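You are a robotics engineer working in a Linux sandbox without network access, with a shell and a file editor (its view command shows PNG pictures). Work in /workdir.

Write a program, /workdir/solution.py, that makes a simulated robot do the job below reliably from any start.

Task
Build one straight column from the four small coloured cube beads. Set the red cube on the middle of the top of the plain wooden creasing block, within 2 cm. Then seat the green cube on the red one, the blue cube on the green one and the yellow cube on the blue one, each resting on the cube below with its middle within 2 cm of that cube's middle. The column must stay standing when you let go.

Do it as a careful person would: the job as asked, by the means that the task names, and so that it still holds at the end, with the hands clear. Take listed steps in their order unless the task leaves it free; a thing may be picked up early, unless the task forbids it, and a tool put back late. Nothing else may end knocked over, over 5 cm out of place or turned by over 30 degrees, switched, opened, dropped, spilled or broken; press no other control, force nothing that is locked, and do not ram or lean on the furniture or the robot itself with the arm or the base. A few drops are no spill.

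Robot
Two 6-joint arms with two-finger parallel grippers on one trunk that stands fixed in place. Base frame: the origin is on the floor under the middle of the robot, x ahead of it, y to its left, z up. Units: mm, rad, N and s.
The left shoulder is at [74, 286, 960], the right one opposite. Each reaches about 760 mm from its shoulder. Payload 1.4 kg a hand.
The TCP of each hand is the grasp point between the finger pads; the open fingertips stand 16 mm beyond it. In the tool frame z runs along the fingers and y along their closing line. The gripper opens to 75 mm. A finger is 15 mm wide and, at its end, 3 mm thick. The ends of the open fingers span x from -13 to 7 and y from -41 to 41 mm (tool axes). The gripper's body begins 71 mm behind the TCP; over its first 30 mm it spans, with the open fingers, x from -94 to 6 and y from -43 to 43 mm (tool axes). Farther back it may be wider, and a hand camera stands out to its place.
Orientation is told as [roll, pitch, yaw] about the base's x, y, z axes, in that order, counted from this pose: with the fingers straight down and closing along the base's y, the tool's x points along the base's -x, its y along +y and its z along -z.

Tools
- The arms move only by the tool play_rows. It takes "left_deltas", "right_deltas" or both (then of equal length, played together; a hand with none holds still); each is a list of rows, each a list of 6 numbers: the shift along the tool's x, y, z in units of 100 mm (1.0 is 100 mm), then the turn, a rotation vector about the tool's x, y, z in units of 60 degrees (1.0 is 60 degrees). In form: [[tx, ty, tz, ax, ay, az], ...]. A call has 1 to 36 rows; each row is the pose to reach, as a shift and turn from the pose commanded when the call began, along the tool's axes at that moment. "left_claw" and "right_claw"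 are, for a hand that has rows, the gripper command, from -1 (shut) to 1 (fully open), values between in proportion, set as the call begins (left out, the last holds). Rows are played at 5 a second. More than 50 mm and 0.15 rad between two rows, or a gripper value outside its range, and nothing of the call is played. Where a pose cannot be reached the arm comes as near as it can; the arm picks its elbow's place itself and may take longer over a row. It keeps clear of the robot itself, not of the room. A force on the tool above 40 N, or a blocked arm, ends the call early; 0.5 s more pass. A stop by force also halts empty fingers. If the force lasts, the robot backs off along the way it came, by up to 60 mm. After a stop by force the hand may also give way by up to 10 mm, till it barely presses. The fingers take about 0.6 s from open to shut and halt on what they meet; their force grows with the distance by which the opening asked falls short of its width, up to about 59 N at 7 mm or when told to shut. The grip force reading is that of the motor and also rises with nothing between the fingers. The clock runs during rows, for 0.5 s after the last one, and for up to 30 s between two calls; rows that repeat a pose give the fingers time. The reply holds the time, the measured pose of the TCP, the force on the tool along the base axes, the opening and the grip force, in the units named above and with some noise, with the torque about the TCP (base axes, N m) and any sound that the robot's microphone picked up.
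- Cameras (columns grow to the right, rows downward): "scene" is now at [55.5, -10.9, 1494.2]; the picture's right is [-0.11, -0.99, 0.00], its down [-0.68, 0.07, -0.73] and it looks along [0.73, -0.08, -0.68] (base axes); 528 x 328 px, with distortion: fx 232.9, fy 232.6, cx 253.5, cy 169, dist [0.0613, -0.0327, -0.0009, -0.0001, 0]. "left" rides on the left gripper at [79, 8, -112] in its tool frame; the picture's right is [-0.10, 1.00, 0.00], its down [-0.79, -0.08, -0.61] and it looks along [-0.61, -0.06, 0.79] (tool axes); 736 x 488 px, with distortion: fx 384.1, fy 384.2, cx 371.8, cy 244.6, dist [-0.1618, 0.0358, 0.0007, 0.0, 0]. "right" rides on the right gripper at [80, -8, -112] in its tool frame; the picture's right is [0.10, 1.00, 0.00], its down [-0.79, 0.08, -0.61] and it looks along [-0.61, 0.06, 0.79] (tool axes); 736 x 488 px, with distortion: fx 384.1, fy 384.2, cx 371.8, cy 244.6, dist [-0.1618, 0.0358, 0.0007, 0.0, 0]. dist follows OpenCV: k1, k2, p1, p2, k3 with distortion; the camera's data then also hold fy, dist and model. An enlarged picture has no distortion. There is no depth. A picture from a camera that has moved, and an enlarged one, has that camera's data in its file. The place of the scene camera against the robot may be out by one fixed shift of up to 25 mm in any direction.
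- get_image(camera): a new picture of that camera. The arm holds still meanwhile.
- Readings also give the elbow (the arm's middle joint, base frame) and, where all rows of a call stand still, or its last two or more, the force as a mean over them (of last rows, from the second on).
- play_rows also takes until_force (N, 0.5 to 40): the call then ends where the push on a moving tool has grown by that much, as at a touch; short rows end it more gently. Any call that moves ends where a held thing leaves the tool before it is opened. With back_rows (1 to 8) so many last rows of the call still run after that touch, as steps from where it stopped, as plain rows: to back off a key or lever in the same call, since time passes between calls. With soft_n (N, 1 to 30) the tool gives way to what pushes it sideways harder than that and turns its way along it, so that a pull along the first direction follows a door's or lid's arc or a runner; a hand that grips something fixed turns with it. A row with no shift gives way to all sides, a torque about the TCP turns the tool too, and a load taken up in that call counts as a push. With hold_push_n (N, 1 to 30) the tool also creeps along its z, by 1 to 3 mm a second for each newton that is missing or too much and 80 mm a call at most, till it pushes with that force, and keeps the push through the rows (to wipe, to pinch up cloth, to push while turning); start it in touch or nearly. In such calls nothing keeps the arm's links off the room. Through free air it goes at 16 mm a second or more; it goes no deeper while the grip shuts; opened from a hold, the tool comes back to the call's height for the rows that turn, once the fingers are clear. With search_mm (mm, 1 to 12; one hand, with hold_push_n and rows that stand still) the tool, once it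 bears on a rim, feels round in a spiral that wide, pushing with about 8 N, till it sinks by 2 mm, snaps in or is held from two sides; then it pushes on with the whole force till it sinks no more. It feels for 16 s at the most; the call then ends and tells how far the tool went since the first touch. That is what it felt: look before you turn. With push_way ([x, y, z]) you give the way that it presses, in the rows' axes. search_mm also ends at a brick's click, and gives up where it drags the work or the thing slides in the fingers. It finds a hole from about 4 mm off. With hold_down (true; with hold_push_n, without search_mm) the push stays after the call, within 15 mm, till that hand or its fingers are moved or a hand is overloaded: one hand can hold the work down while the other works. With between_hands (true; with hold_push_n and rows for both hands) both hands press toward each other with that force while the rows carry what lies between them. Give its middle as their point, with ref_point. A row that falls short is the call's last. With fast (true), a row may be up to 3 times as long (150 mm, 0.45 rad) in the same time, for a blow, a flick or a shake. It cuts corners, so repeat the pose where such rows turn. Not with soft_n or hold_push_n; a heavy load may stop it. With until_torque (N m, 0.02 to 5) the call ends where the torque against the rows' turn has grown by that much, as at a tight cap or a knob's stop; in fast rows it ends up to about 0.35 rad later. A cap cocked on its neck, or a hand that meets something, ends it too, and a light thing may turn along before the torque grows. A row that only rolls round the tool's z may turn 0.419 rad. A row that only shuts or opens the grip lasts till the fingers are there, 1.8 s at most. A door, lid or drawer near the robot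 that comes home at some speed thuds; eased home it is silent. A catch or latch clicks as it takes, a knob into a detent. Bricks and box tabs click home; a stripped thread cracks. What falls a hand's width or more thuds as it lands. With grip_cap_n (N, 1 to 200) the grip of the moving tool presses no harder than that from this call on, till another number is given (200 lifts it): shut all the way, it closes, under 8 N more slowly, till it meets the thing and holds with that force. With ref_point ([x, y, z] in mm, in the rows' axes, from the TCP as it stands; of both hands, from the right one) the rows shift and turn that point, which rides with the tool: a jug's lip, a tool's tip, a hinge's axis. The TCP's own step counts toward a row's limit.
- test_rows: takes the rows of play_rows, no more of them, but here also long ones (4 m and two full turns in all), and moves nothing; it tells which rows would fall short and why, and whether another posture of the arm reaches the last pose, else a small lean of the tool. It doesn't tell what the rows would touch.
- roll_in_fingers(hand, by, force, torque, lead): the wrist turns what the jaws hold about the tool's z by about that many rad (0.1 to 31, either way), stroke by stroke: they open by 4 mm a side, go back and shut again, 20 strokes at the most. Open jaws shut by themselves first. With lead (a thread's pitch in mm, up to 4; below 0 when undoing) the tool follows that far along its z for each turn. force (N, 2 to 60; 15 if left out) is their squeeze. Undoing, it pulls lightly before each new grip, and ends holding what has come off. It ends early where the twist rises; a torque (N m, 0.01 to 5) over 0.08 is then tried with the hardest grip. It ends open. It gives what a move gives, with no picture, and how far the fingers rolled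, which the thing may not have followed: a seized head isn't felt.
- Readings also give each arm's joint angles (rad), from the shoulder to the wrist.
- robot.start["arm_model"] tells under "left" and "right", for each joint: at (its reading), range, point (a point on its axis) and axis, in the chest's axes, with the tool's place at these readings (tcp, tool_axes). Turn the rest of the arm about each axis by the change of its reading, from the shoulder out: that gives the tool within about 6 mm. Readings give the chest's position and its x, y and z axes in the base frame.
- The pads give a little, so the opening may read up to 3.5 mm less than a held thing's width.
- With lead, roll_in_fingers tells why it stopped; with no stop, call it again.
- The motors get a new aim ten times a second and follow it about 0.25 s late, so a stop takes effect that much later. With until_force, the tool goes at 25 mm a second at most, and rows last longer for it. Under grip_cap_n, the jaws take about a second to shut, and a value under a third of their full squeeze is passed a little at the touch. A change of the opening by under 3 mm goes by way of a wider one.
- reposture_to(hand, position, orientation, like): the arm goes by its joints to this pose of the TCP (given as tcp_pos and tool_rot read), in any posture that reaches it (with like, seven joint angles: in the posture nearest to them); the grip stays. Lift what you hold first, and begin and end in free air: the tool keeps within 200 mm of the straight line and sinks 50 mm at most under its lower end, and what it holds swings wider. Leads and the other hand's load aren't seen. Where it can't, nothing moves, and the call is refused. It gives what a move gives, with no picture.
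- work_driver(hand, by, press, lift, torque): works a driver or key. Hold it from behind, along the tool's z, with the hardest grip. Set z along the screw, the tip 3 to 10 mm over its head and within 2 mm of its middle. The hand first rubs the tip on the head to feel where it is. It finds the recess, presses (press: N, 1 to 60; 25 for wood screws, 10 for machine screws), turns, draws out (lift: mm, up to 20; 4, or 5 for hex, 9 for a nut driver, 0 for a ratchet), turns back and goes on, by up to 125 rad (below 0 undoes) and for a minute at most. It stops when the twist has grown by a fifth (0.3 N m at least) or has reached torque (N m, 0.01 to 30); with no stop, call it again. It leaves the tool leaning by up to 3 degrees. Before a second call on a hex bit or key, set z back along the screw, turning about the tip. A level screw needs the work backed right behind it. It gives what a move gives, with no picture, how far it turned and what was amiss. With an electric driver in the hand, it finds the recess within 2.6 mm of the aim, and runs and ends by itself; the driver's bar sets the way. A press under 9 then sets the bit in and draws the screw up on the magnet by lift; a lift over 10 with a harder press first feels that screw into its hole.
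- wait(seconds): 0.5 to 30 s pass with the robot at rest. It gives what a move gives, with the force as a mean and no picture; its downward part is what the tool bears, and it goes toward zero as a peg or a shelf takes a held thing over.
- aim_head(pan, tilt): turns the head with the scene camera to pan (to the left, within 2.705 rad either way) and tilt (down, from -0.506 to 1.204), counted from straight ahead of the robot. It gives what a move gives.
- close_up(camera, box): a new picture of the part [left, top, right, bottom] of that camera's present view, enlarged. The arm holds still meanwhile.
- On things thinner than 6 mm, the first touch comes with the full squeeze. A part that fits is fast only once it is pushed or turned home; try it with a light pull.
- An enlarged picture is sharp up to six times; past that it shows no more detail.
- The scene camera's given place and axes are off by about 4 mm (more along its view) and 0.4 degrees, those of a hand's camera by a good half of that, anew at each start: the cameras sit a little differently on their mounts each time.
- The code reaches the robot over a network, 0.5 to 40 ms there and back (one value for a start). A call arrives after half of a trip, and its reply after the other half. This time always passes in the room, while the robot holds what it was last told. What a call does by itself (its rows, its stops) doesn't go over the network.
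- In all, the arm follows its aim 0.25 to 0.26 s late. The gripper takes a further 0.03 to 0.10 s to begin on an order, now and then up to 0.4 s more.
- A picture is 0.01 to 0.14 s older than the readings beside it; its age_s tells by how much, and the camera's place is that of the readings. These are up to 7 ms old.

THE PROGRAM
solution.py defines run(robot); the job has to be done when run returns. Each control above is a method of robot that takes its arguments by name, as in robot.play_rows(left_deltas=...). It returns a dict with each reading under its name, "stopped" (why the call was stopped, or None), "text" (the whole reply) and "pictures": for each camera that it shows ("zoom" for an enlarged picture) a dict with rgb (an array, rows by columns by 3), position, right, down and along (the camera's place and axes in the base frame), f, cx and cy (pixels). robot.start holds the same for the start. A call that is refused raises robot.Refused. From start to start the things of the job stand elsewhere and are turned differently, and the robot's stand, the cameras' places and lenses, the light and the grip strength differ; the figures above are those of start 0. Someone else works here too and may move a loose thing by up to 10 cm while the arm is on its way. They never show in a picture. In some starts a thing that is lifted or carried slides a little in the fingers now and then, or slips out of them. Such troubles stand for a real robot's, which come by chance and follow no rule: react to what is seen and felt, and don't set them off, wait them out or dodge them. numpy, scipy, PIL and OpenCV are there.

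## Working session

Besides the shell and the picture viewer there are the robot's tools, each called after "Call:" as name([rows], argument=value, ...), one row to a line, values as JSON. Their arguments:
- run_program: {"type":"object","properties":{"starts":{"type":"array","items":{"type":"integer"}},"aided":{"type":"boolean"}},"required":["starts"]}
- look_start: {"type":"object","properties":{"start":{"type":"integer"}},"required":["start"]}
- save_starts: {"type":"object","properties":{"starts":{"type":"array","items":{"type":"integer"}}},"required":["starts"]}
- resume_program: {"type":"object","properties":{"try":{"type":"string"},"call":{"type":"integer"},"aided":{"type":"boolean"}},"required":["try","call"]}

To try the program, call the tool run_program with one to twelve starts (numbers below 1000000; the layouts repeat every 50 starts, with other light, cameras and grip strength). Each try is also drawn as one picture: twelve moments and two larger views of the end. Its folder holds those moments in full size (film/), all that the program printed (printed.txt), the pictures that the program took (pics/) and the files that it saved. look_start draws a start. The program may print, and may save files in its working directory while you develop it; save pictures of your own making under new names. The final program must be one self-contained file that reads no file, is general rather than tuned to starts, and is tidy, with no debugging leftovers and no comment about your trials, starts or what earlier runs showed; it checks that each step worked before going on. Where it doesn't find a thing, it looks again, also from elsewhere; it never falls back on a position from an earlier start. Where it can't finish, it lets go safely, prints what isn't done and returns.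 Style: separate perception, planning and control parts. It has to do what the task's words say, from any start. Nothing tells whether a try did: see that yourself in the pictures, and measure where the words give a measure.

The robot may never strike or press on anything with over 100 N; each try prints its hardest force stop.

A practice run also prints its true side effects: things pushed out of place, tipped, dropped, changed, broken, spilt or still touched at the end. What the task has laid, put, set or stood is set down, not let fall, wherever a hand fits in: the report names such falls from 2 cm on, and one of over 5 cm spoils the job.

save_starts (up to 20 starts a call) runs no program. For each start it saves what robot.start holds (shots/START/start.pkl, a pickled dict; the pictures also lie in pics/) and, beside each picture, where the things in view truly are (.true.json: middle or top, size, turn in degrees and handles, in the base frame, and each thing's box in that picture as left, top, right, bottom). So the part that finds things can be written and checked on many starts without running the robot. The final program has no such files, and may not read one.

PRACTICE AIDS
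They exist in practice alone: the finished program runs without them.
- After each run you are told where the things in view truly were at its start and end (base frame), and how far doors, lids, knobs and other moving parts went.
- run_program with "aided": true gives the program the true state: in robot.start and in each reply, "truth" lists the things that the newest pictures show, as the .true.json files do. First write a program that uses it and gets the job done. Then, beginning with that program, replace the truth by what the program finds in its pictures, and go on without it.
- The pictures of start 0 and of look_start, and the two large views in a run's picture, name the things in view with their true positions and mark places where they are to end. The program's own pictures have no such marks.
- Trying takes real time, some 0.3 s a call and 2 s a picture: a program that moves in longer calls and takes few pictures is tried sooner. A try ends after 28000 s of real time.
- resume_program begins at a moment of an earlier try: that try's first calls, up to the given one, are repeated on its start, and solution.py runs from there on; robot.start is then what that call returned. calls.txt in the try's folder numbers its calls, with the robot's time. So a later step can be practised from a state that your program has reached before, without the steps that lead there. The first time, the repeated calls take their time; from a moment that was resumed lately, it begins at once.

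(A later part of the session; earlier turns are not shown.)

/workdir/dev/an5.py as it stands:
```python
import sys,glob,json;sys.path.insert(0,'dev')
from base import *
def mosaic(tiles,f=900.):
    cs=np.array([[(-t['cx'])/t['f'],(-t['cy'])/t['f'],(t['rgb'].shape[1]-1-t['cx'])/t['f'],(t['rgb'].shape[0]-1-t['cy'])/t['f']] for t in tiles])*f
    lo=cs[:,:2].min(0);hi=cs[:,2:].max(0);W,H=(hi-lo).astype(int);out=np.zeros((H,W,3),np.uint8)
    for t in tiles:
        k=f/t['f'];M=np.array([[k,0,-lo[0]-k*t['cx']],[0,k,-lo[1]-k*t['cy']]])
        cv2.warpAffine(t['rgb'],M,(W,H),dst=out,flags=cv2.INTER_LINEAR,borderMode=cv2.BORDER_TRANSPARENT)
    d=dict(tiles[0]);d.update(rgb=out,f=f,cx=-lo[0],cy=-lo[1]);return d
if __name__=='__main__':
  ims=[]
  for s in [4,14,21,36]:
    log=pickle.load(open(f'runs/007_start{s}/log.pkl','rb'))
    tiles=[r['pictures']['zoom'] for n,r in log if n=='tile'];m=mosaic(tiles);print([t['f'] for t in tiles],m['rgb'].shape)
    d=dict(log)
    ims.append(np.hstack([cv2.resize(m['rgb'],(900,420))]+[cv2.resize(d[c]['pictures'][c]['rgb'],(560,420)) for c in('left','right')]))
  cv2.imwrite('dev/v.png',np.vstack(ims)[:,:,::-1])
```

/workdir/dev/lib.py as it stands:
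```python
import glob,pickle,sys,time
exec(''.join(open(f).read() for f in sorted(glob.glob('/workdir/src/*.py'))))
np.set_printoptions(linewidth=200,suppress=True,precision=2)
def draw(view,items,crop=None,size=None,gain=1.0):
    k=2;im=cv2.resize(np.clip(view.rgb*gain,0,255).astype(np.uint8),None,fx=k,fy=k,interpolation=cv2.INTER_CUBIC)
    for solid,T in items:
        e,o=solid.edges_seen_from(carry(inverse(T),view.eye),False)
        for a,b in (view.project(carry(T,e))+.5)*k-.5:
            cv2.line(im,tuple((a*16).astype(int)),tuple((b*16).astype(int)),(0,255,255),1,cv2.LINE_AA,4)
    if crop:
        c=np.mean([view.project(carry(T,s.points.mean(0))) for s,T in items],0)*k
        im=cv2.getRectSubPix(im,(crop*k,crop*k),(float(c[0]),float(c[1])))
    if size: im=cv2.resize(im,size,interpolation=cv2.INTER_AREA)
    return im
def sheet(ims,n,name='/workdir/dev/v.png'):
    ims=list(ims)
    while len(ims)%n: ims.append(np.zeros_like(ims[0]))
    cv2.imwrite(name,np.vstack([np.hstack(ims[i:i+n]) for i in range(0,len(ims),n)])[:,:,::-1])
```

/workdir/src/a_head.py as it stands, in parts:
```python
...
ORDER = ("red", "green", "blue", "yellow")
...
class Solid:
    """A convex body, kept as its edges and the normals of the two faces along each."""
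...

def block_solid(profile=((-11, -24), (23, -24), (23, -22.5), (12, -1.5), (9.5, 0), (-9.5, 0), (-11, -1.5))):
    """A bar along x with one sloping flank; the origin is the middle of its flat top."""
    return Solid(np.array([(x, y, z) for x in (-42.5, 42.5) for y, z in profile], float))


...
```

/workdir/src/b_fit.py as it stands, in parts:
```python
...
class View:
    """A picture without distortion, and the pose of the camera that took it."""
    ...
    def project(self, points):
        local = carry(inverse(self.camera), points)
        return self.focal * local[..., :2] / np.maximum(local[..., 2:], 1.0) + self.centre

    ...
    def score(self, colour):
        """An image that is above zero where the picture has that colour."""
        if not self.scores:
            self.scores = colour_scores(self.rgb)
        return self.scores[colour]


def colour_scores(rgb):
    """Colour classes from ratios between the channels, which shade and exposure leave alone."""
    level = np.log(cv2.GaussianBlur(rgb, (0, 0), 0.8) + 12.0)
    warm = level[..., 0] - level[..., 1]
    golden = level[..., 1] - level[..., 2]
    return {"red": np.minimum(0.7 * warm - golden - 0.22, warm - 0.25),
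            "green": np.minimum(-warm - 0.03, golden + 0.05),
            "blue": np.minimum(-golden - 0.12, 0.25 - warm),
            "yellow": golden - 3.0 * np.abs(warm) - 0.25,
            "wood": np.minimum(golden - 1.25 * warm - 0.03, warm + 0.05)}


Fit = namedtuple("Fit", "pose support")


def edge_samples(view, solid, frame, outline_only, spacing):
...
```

View /workdir/dev/v2.png

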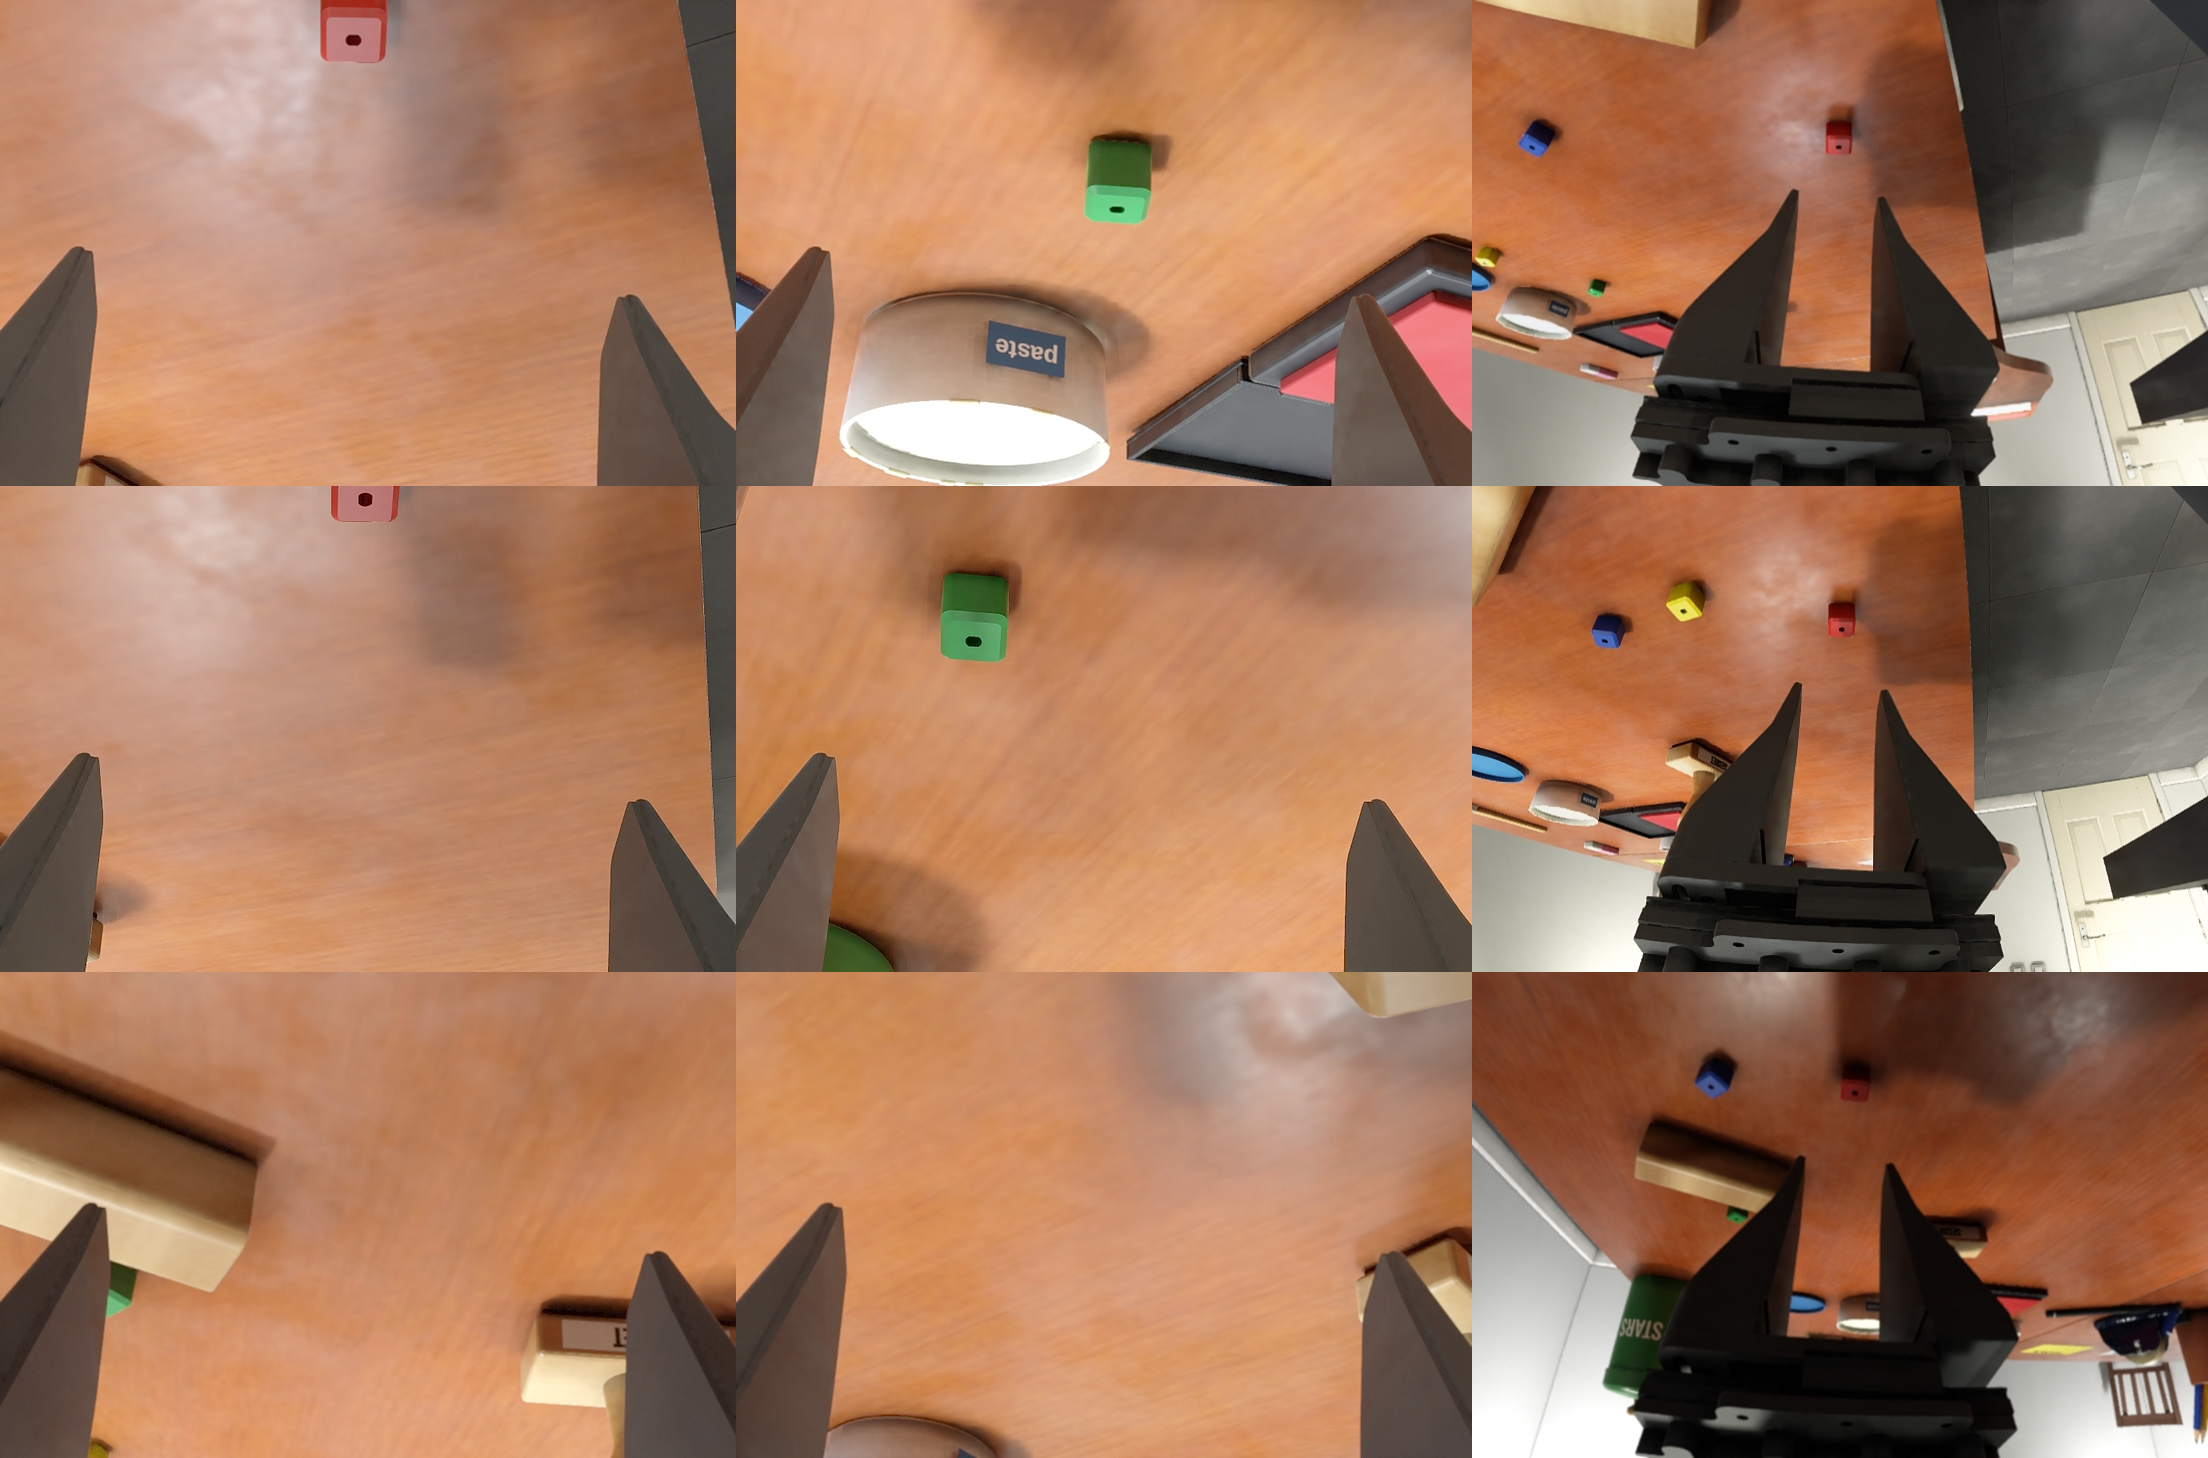

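View /workdir/dev/v.png

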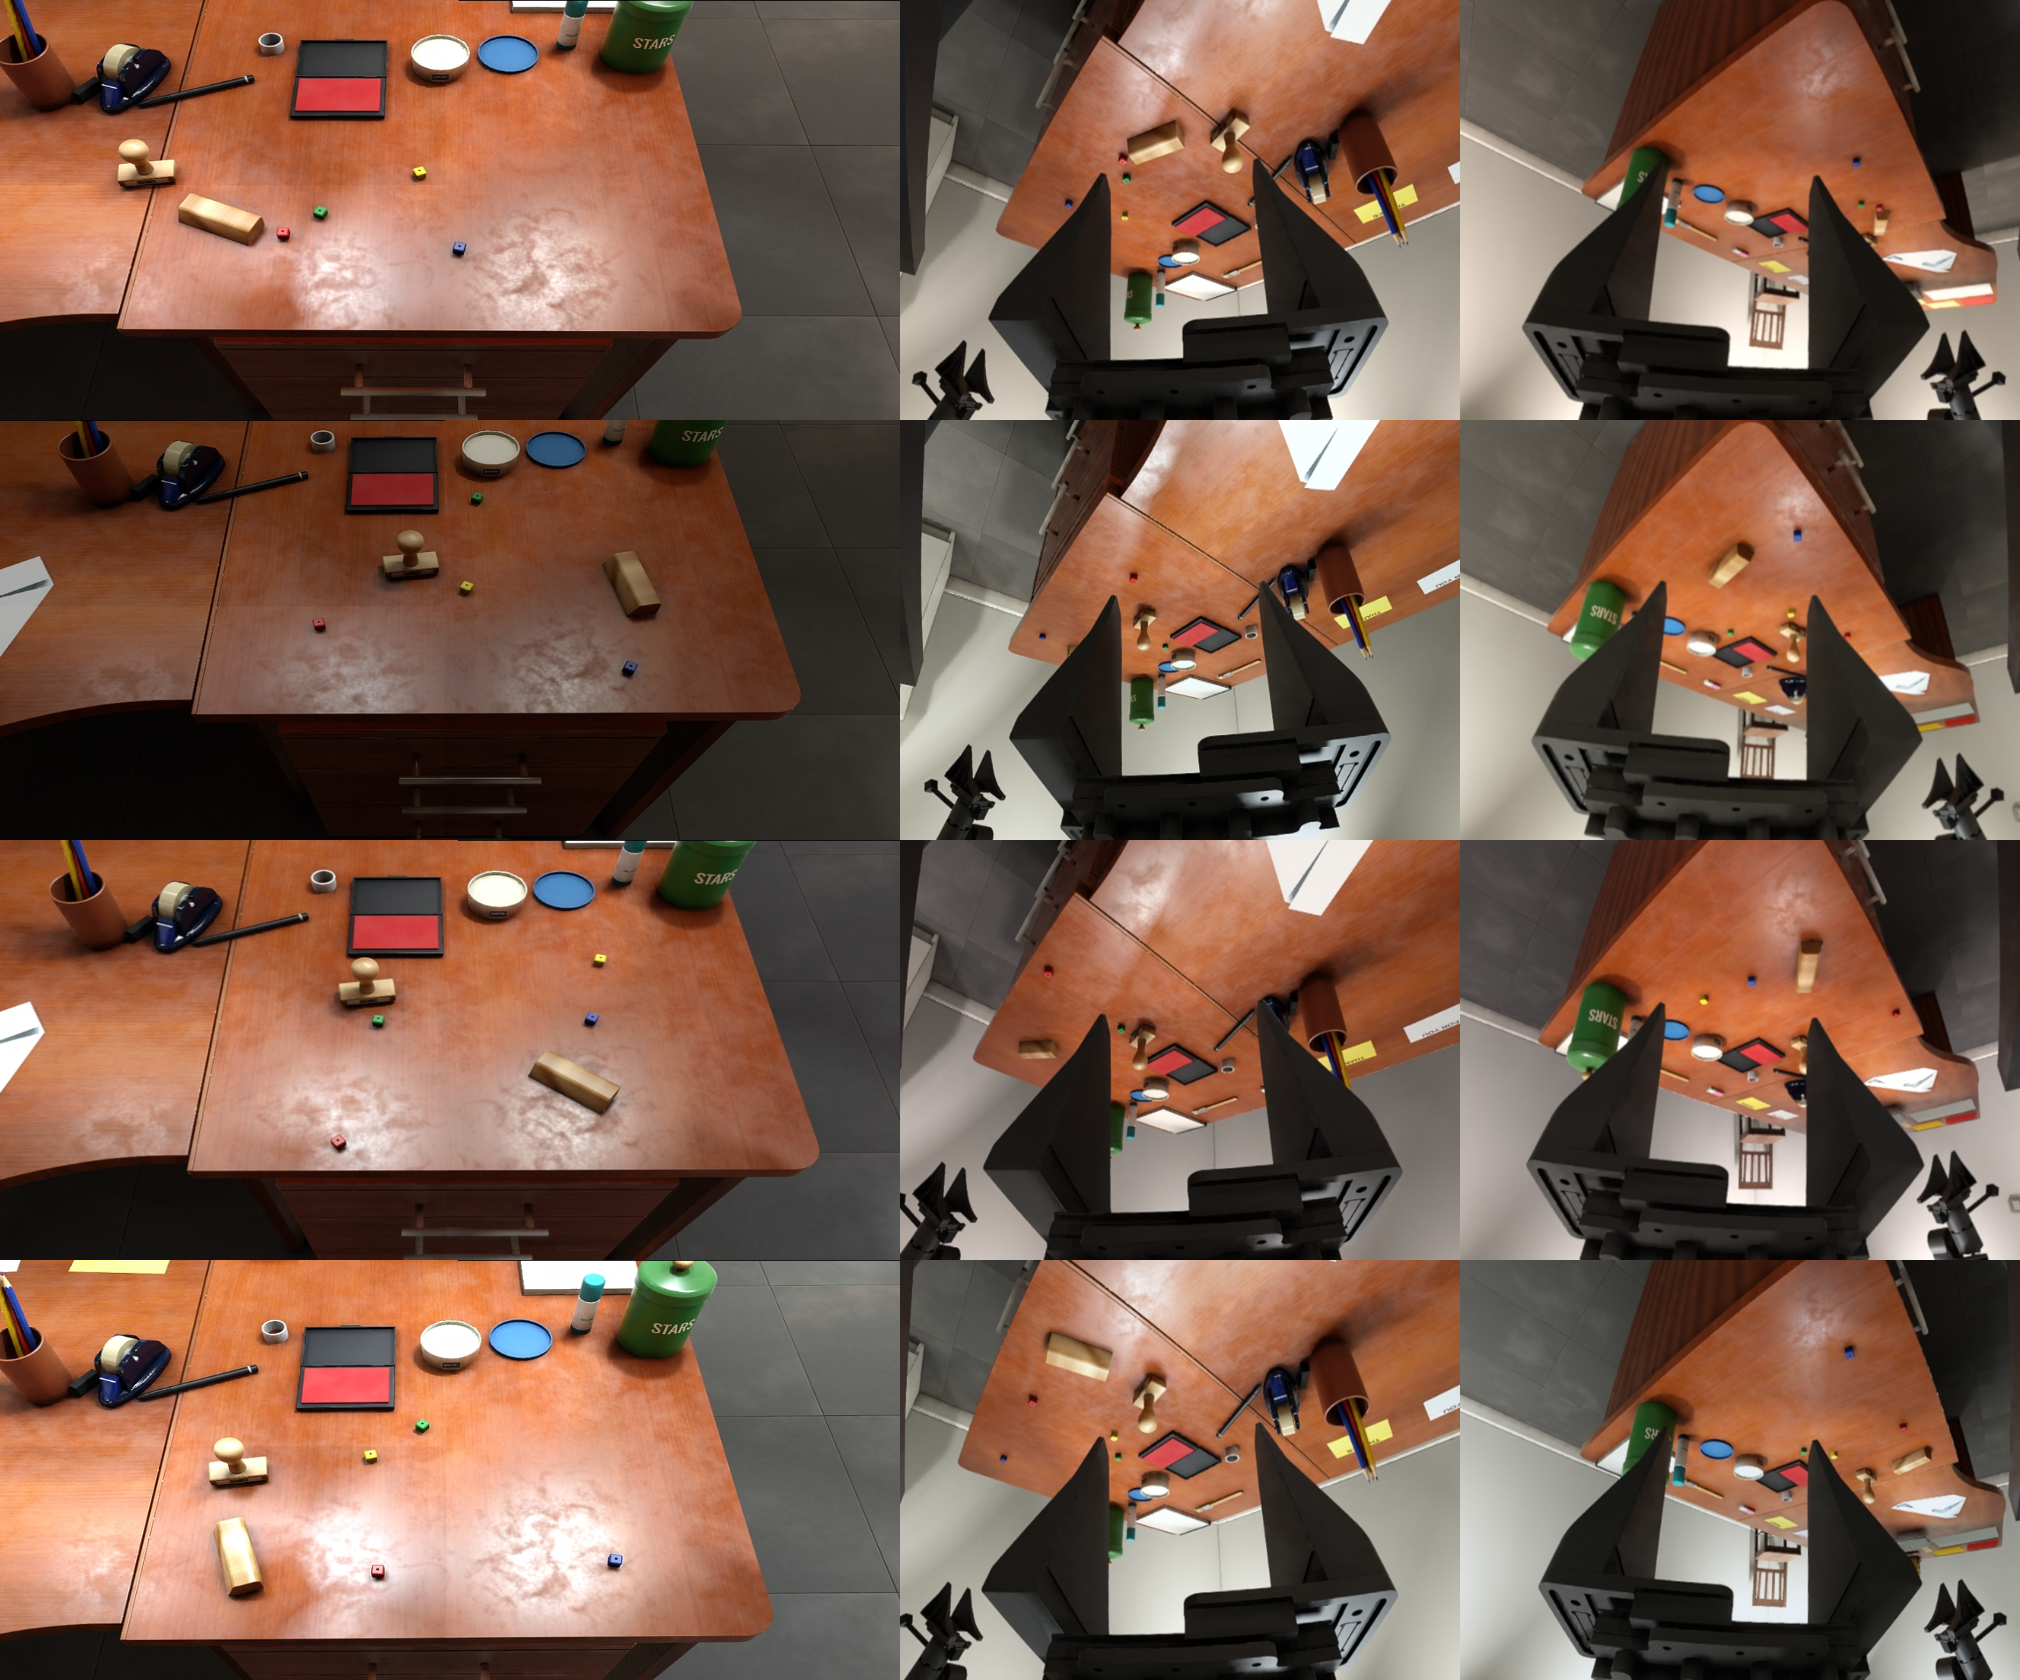

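```bash
cd /workdir && python3 - <<'EOF'
import re
s=open('src/a_head.py').read()
a=s.index('def block_solid');b=s.index('BEAD = ')
s=s[:a]+'''def block_solid():
    """A bar along x with one sloping flank; the origin is the middle of its flat top."""
    profile = [(20.8, -24.0), (-10.7, -24.0), (-12.5, -23.3), (-13.2, -21.5), (-13.2, -4.5),
               (-12.85, -2.8), (-11.9, -1.3), (-10.4, -0.35), (-8.7, 0.0), (8.7, 0.0),
               (10.3, -0.3), (11.8, -1.2), (12.8, -2.7), (20.8, -21.5)]
    return Solid(np.array([(x, y, z) for x in (-42.5, 42.5) for y, z in profile]))


'''+s[b:]
open('src/a_head.py','w').write(s)
EOF
cat > dev/t4.py <<'EOF'
from lib import *
from an5 import mosaic
ims=[]
for d in sorted(glob.glob('runs/007*')):
    log=pickle.load(open(d+'/log.pkl','rb'))
    m=mosaic([r['pictures']['zoom'] for n,r in log if n=='tile']);v=View(m)
    L=np.log(cv2.GaussianBlur(v.rgb,(0,0),0.8)+12);w=L[...,0]-L[...,1];g=L[...,1]-L[...,2]
    T=dict(log)['scene']['truth'];T=T['things'] if isinstance(T,dict) else T
    out=[]
    for c,b in zip(ORDER,[t for t in T if t['name']=='bead']):
        u=v.project(b['centre']).astype(int);sc=cv2.blur(v.score(c),(7,7))
        y0,x0=u[1]-30,u[0]-30;win=sc[y0:y0+60,x0:x0+60];dy,dx=np.unravel_index(win.argmax(),win.shape);y,x=y0+dy,x0+dx
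        out.append(f"{c} w{np.median(w[y-4:y+5,x-4:x+5]):.2f} g{np.median(g[y-4:y+5,x-4:x+5]):.2f}")
        crop=v.rgb[y-20:y+20,x-20:x+20].astype(np.uint8);k=np.clip(v.score(c)[y-20:y+20,x-20:x+20]*600+128,0,255).astype(np.uint8)
        ims+= [cv2.resize(crop,(120,120),interpolation=cv2.INTER_NEAREST),cv2.resize(np.dstack([k,k,np.where(k>128,0,k)]).astype(np.uint8),(120,120),interpolation=cv2.INTER_NEAREST)]
    desk=(w>.3)&(g>.2)&(g<1.1*w)
    print(d[-7:],'desk %.2f %.2f'%(np.median(w[desk]),np.median(g[desk])),'ratio %.2f'%np.median(g[desk]/w[desk]),out)
sheet(ims,16)
EOF
rm -f dev/v.png; python3 dev/t4.py
```

```text
start14 desk 0.57 0.37 ratio 0.70 ['red w1.06 g0.07', 'green w-0.67 g0.59', 'blue w-0.08 g-0.35', 'yellow w0.08 g0.90']
start15 desk 0.51 0.35 ratio 0.71 ['red w1.04 g0.09', 'green w-0.52 g0.48', 'blue w-0.10 g-0.41', 'yellow w0.05 g0.91']
start21 desk 0.53 0.34 ratio 0.68 ['red w0.95 g0.08', 'green w-0.48 g0.54', 'blue w-0.14 g-0.48', 'yellow w0.03 g0.85']
start22 desk 0.55 0.37 ratio 0.68 ['red w1.27 g0.14', 'green w-0.72 g0.65', 'blue w-0.11 g-0.45', 'yellow w0.04 g1.04']
start23 desk 0.55 0.32 ratio 0.61 ['red w1.10 g0.04', 'green w0.05 g-0.06', 'blue w0.36 g0.13']
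start29 desk 0.47 0.36 ratio 0.78 ['red w1.04 g0.16', 'green w0.09 g0.07', 'blue w0.29 g0.17']
start30 desk 0.53 0.35 ratio 0.68 ['red w1.21 g0.12', 'green w-0.07 g-0.44', 'blue w0.44 g0.25']
start33 desk 0.49 0.34 ratio 0.72 ['red w1.06 g0.08', 'green w-0.69 g0.57', 'blue w-0.11 g-0.39', 'yellow w0.08 g1.16']
start36 desk 0.47 0.34 ratio 0.73 ['red w0.91 g0.10', 'green w0.00 g0.00', 'blue w0.27 g0.10']
start39 desk 0.52 0.32 ratio 0.62 ['red w1.04 g0.07', 'green w-0.42 g0.38', 'blue w-0.10 g-0.51', 'yellow w0.08 g1.03']
_start4 desk 0.55 0.34 ratio 0.64 ['red w1.17 g0.12', 'green w0.18 g0.05', 'blue w0.42 g0.20']
_start9 desk 0.49 0.34 ratio 0.71 ['red w1.20 g0.11', 'green w-0.69 g0.54', 'blue w-0.13 g-0.54', 'yellow w0.14 g1.09']
```

View /workdir/dev/v.png

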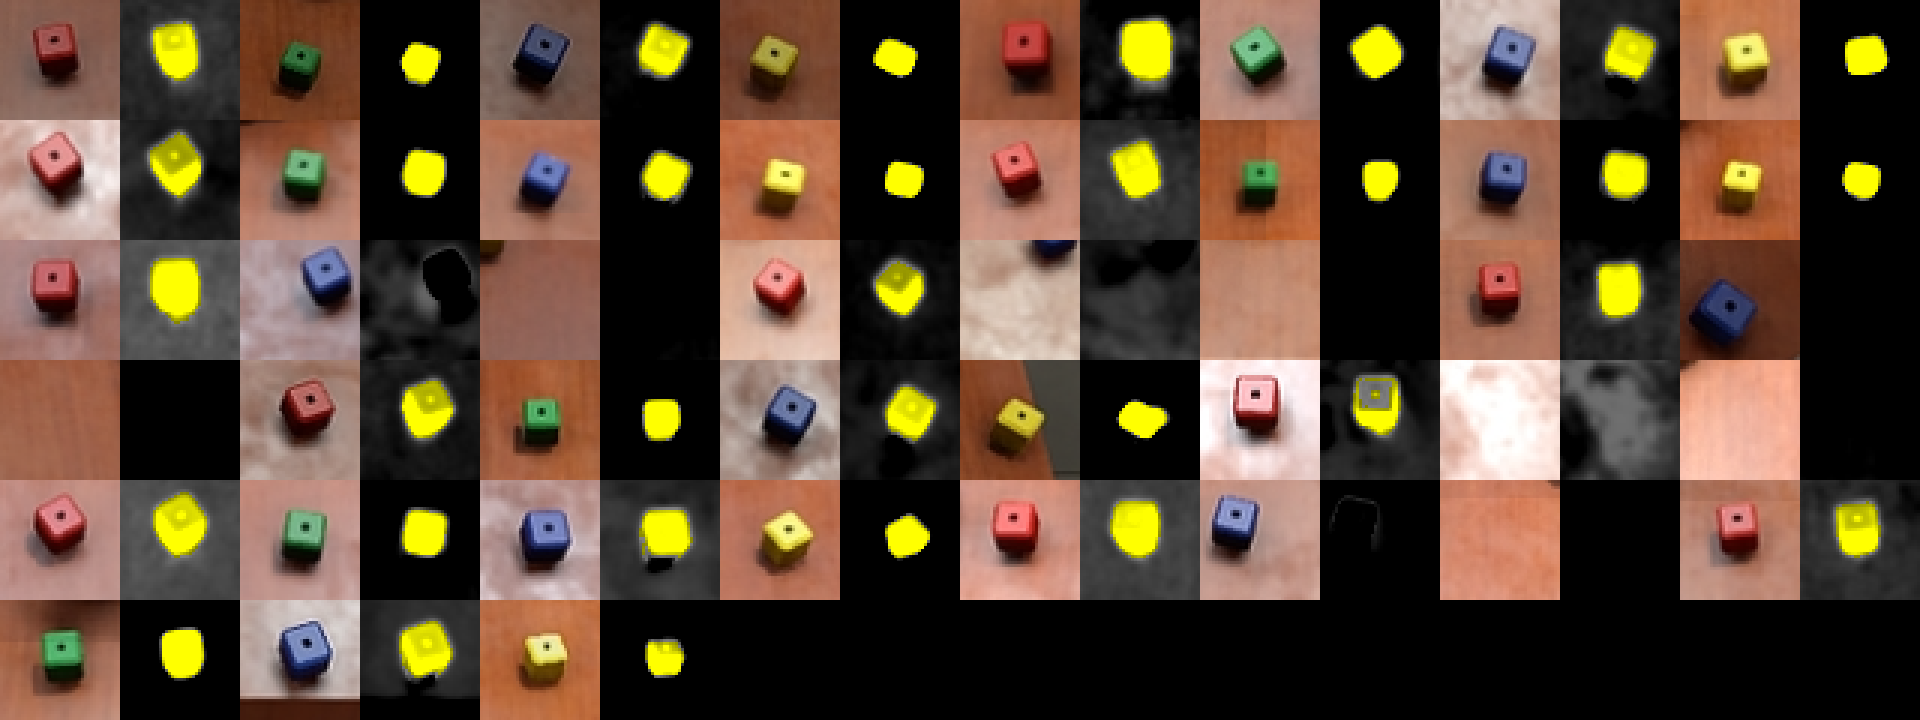

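```bash
cd /workdir && python3 - <<'EOF'
s=open('src/b_fit.py').read()
a=s.index('def colour_scores');b=s.index('Fit = named')
s=s[:a]+'''def colour_scores(rgb):
    """Colour classes from ratios between the channels, which shade and exposure leave alone."""
    level = np.log(cv2.GaussianBlur(rgb, (0, 0), 0.8) + 12.0)
    warm = level[..., 0] - level[..., 1]
    golden = level[..., 1] - level[..., 2]
    yellow = golden - 2.0 * np.abs(warm) - 0.33
    return {"red": np.minimum(0.7 * warm - golden - 0.22, warm - 0.22),
            "green": np.minimum(-warm - 0.08, golden + 0.05),
            "blue": np.minimum(-golden - 0.14, 0.25 - warm),
            "yellow": yellow,
            "wood": np.minimum.reduce([golden - 0.95 * warm - 0.08, warm - 0.01, 0.1 - yellow]),
            "desk": np.minimum.reduce([warm - 0.15, 1.1 * warm - golden, golden - 0.2 * warm])}


'''+s[b:]
open('src/b_fit.py','w').write(s)
EOF
cat > dev/t5.py <<'EOF'
from lib import *
from an5 import mosaic
ims=[]
def sm(v):
    L=np.log(cv2.GaussianBlur(v.rgb,(0,0),1.0)+12)
    ch=np.dstack([L[...,0]-L[...,1],L[...,1]-L[...,2],0.35*L[...,1]])
    g=np.sqrt((cv2.Sobel(ch,-1,1,0)**2+cv2.Sobel(ch,-1,0,1)**2).sum(2))/8
    return g
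for d in sorted(glob.glob('runs/007*'))[:12:2]:
    log=pickle.load(open(d+'/log.pkl','rb'))
    m=mosaic([r['pictures']['zoom'] for n,r in log if n=='tile']);v=View(m)
    g=sm(v);e=np.clip(g/0.06*255,0,255).astype(np.uint8);e=np.dstack([e,e,e]);e[g>0.03]=(255,0,0)
    w=v.rgb.astype(np.uint8).copy();w[v.score('wood')>0]=(0,255,255);w[v.score('desk')>0]//=3
    ims+=[cv2.resize(x,(720,400),interpolation=cv2.INTER_AREA) for x in (v.rgb.astype(np.uint8),e,w)]
sheet(ims,3)
EOF
rm -f dev/v.png; python3 dev/t5.py
```

```text
(no output)
```

View /workdir/dev/v.png

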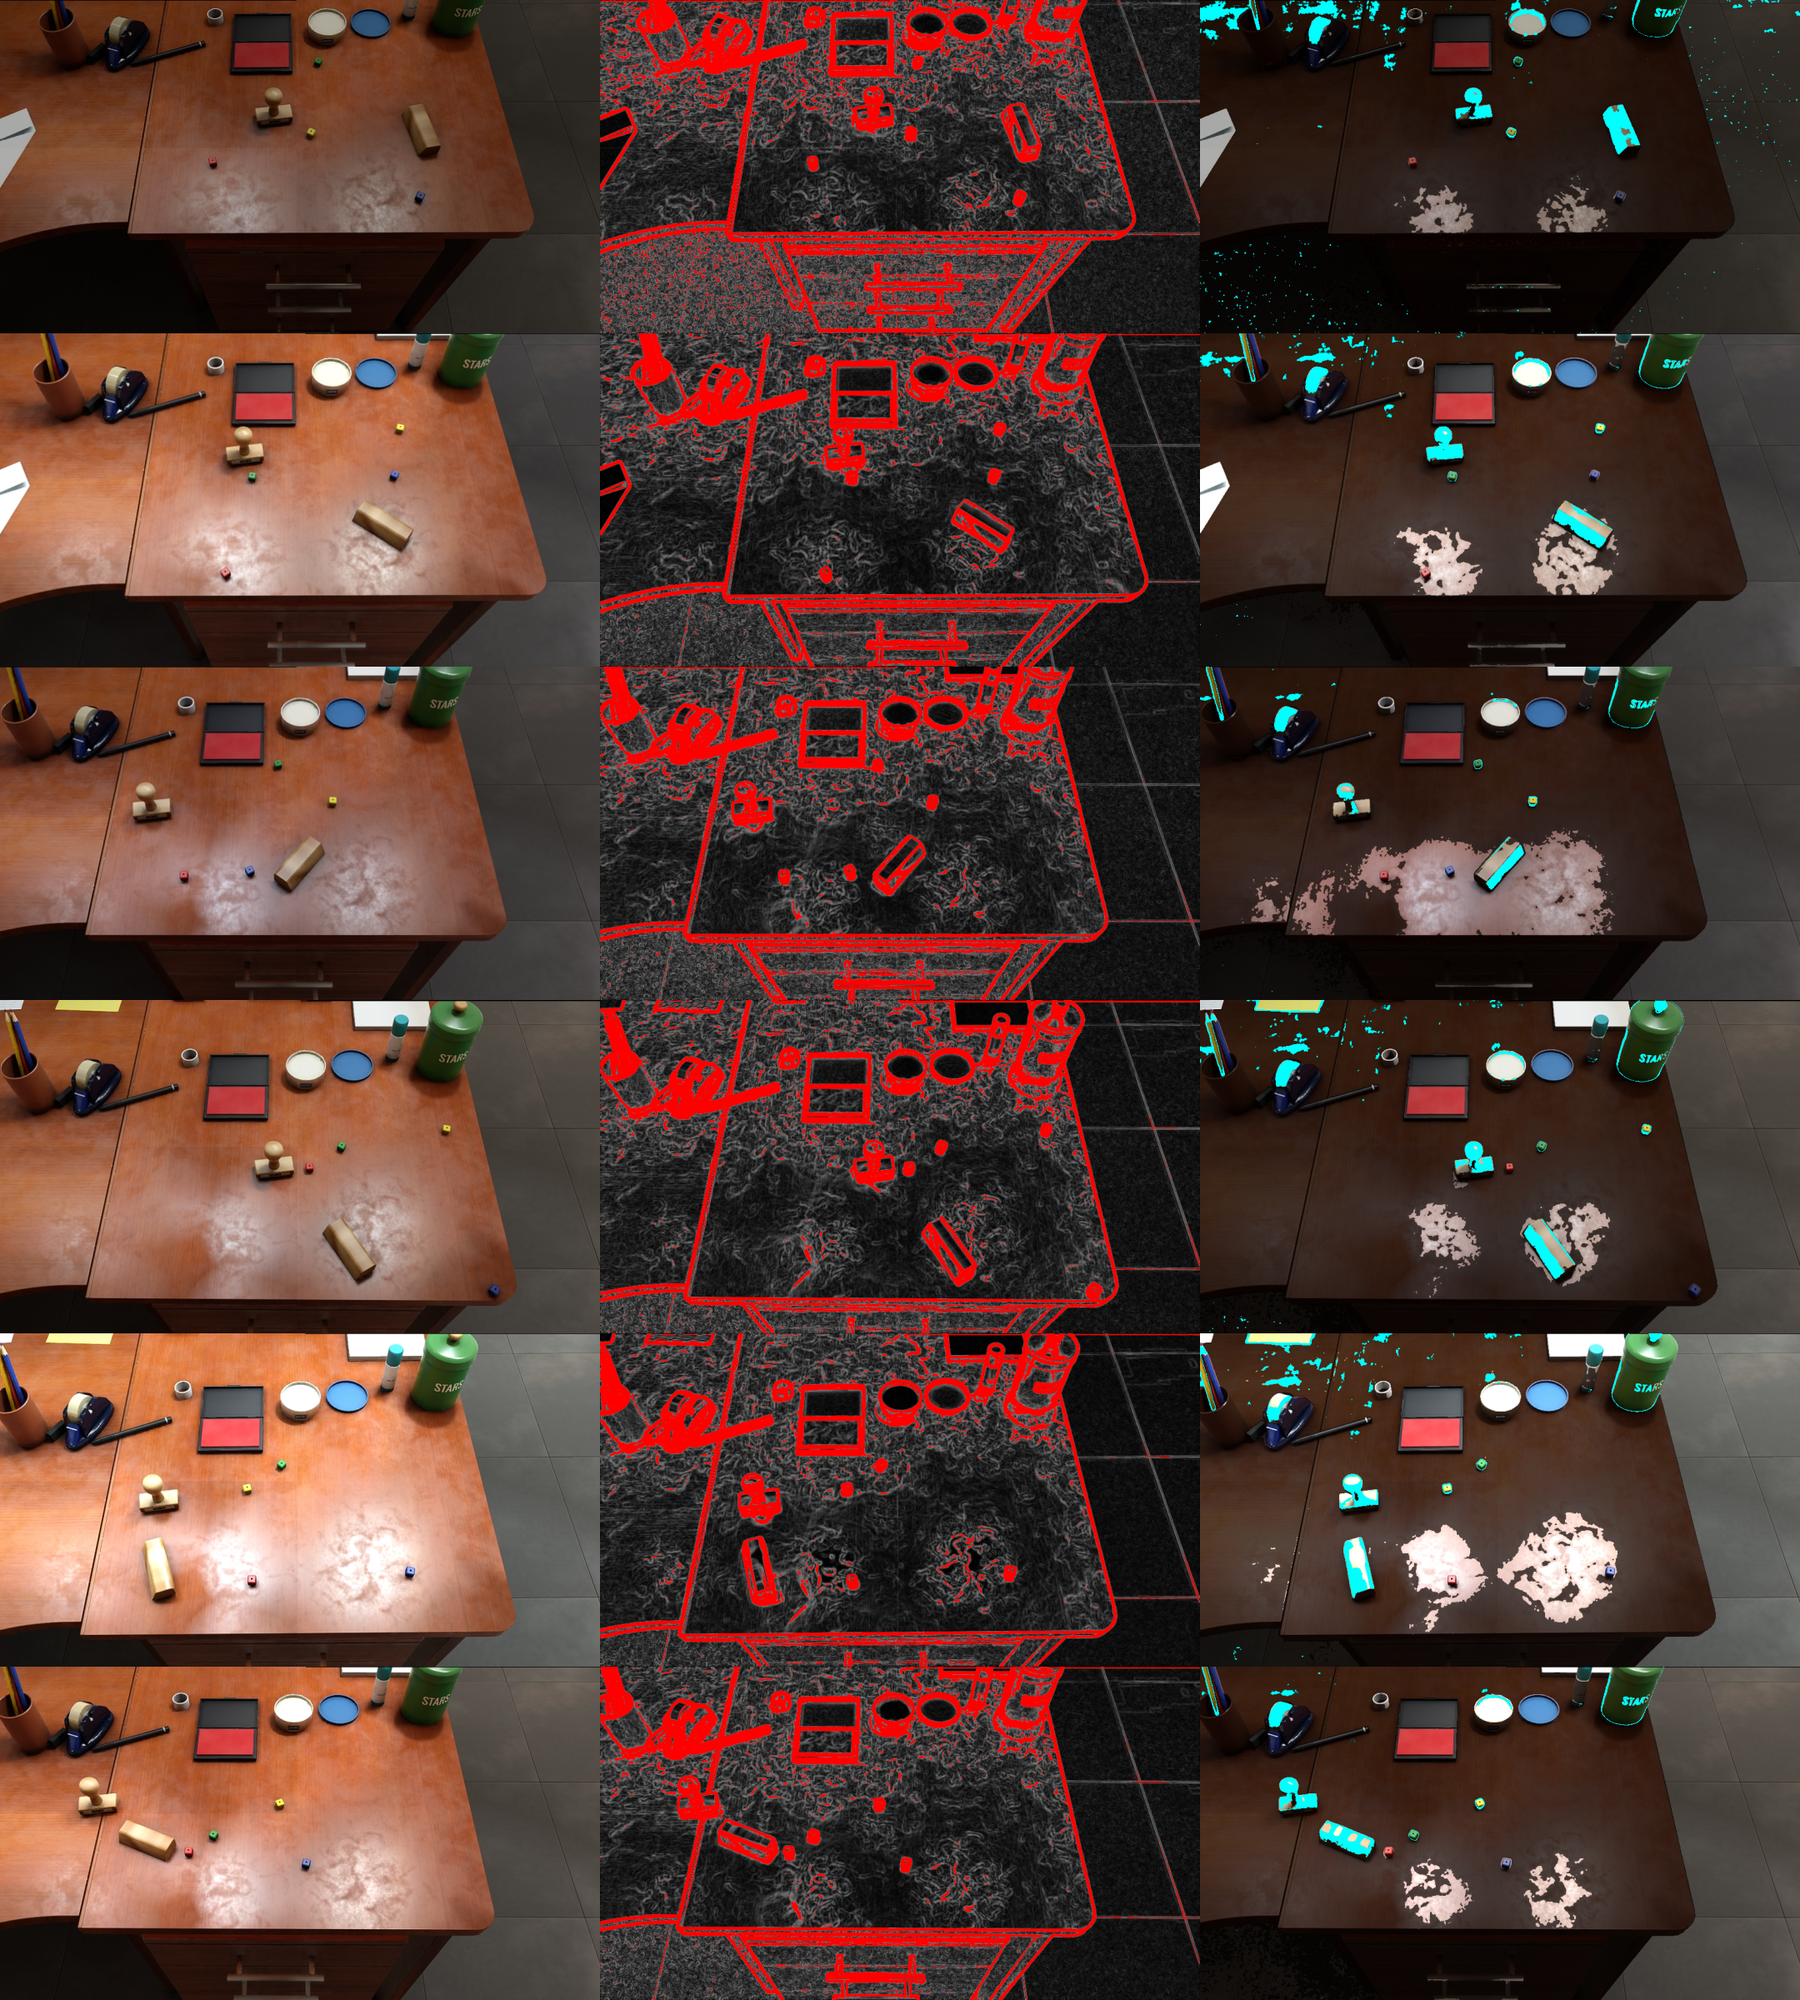

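```bash
cd /workdir && python3 - <<'EOF'
import pickle,numpy as np
np.set_printoptions(linewidth=200,suppress=True,precision=3)
s=pickle.load(open('shots/0/start.pkl','rb'))
for k,v in s['arm_model']['right'].items(): print(k,np.array(v))
print(s['arm_model'].keys(), s['pictures']['right']['right'], s['pictures']['scene'].keys())
EOF
cat runs/008_start0/calls.txt | head -20; cat runs/008_start0/printed.txt | head
```

```text
at [0.185 0.101 0.    1.787 1.245 1.562 0.185]
range [[-2.583  3.019]
 [-1.536  2.059]
 [ 0.     0.   ]
 [ 0.035  3.054]
 [-1.536  1.536]
 [ 0.035  3.107]
 [-2.059  2.059]]
point [[  60.  -300.   -40.9]
 [  79.7 -296.3    0. ]
 [  79.7 -296.3    0. ]
 [ 105.9 -291.4  262.6]
 [ 353.1 -245.1  243.1]
 [ 392.5 -237.8  169.4]
 [ 353.9 -244.7  133.8]]
axis [[ 0.     0.     1.   ]
 [-0.184  0.983  0.   ]
 [ 0.     0.     0.   ]
 [-0.184  0.983  0.   ]
 [-0.184  0.983  0.   ]
 [-0.983 -0.184 -0.008]
 [ 0.006  0.01  -1.   ]]
slides [False False False False False False False]
tcp [ 310.7 -243.4    2.6]
tool_axes [[-1.     0.    -0.006]
 [ 0.     1.     0.01 ]
 [ 0.006  0.01  -1.   ]]
dict_keys(['left', 'right']) [-0.098  0.995  0.008] dict_keys(['position', 'right', 'down', 'along', 'f', 'cx', 'cy', 'fy', 'dist', 'model', 'age_s', 'rgb'])
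1 0.8 s play_rows
2 3.3 s play_rows
3 4.1 s play_rows
4 6.4 s play_rows
5 7.6 s aim_head
6 7.6 s get_image
7 9.7 s play_rows
8 11.2 s play_rows
9 11.2 s get_image
10 11.3 s close_up
11 11.4 s close_up
12 12.8 s play_rows
13 12.9 s get_image
14 12.9 s close_up
15 14.1 s play_rows
16 16.4 s play_rows
17 18.0 s play_rows
18 18.0 s get_image
19 18.0 s close_up
20 18.1 s close_up
```

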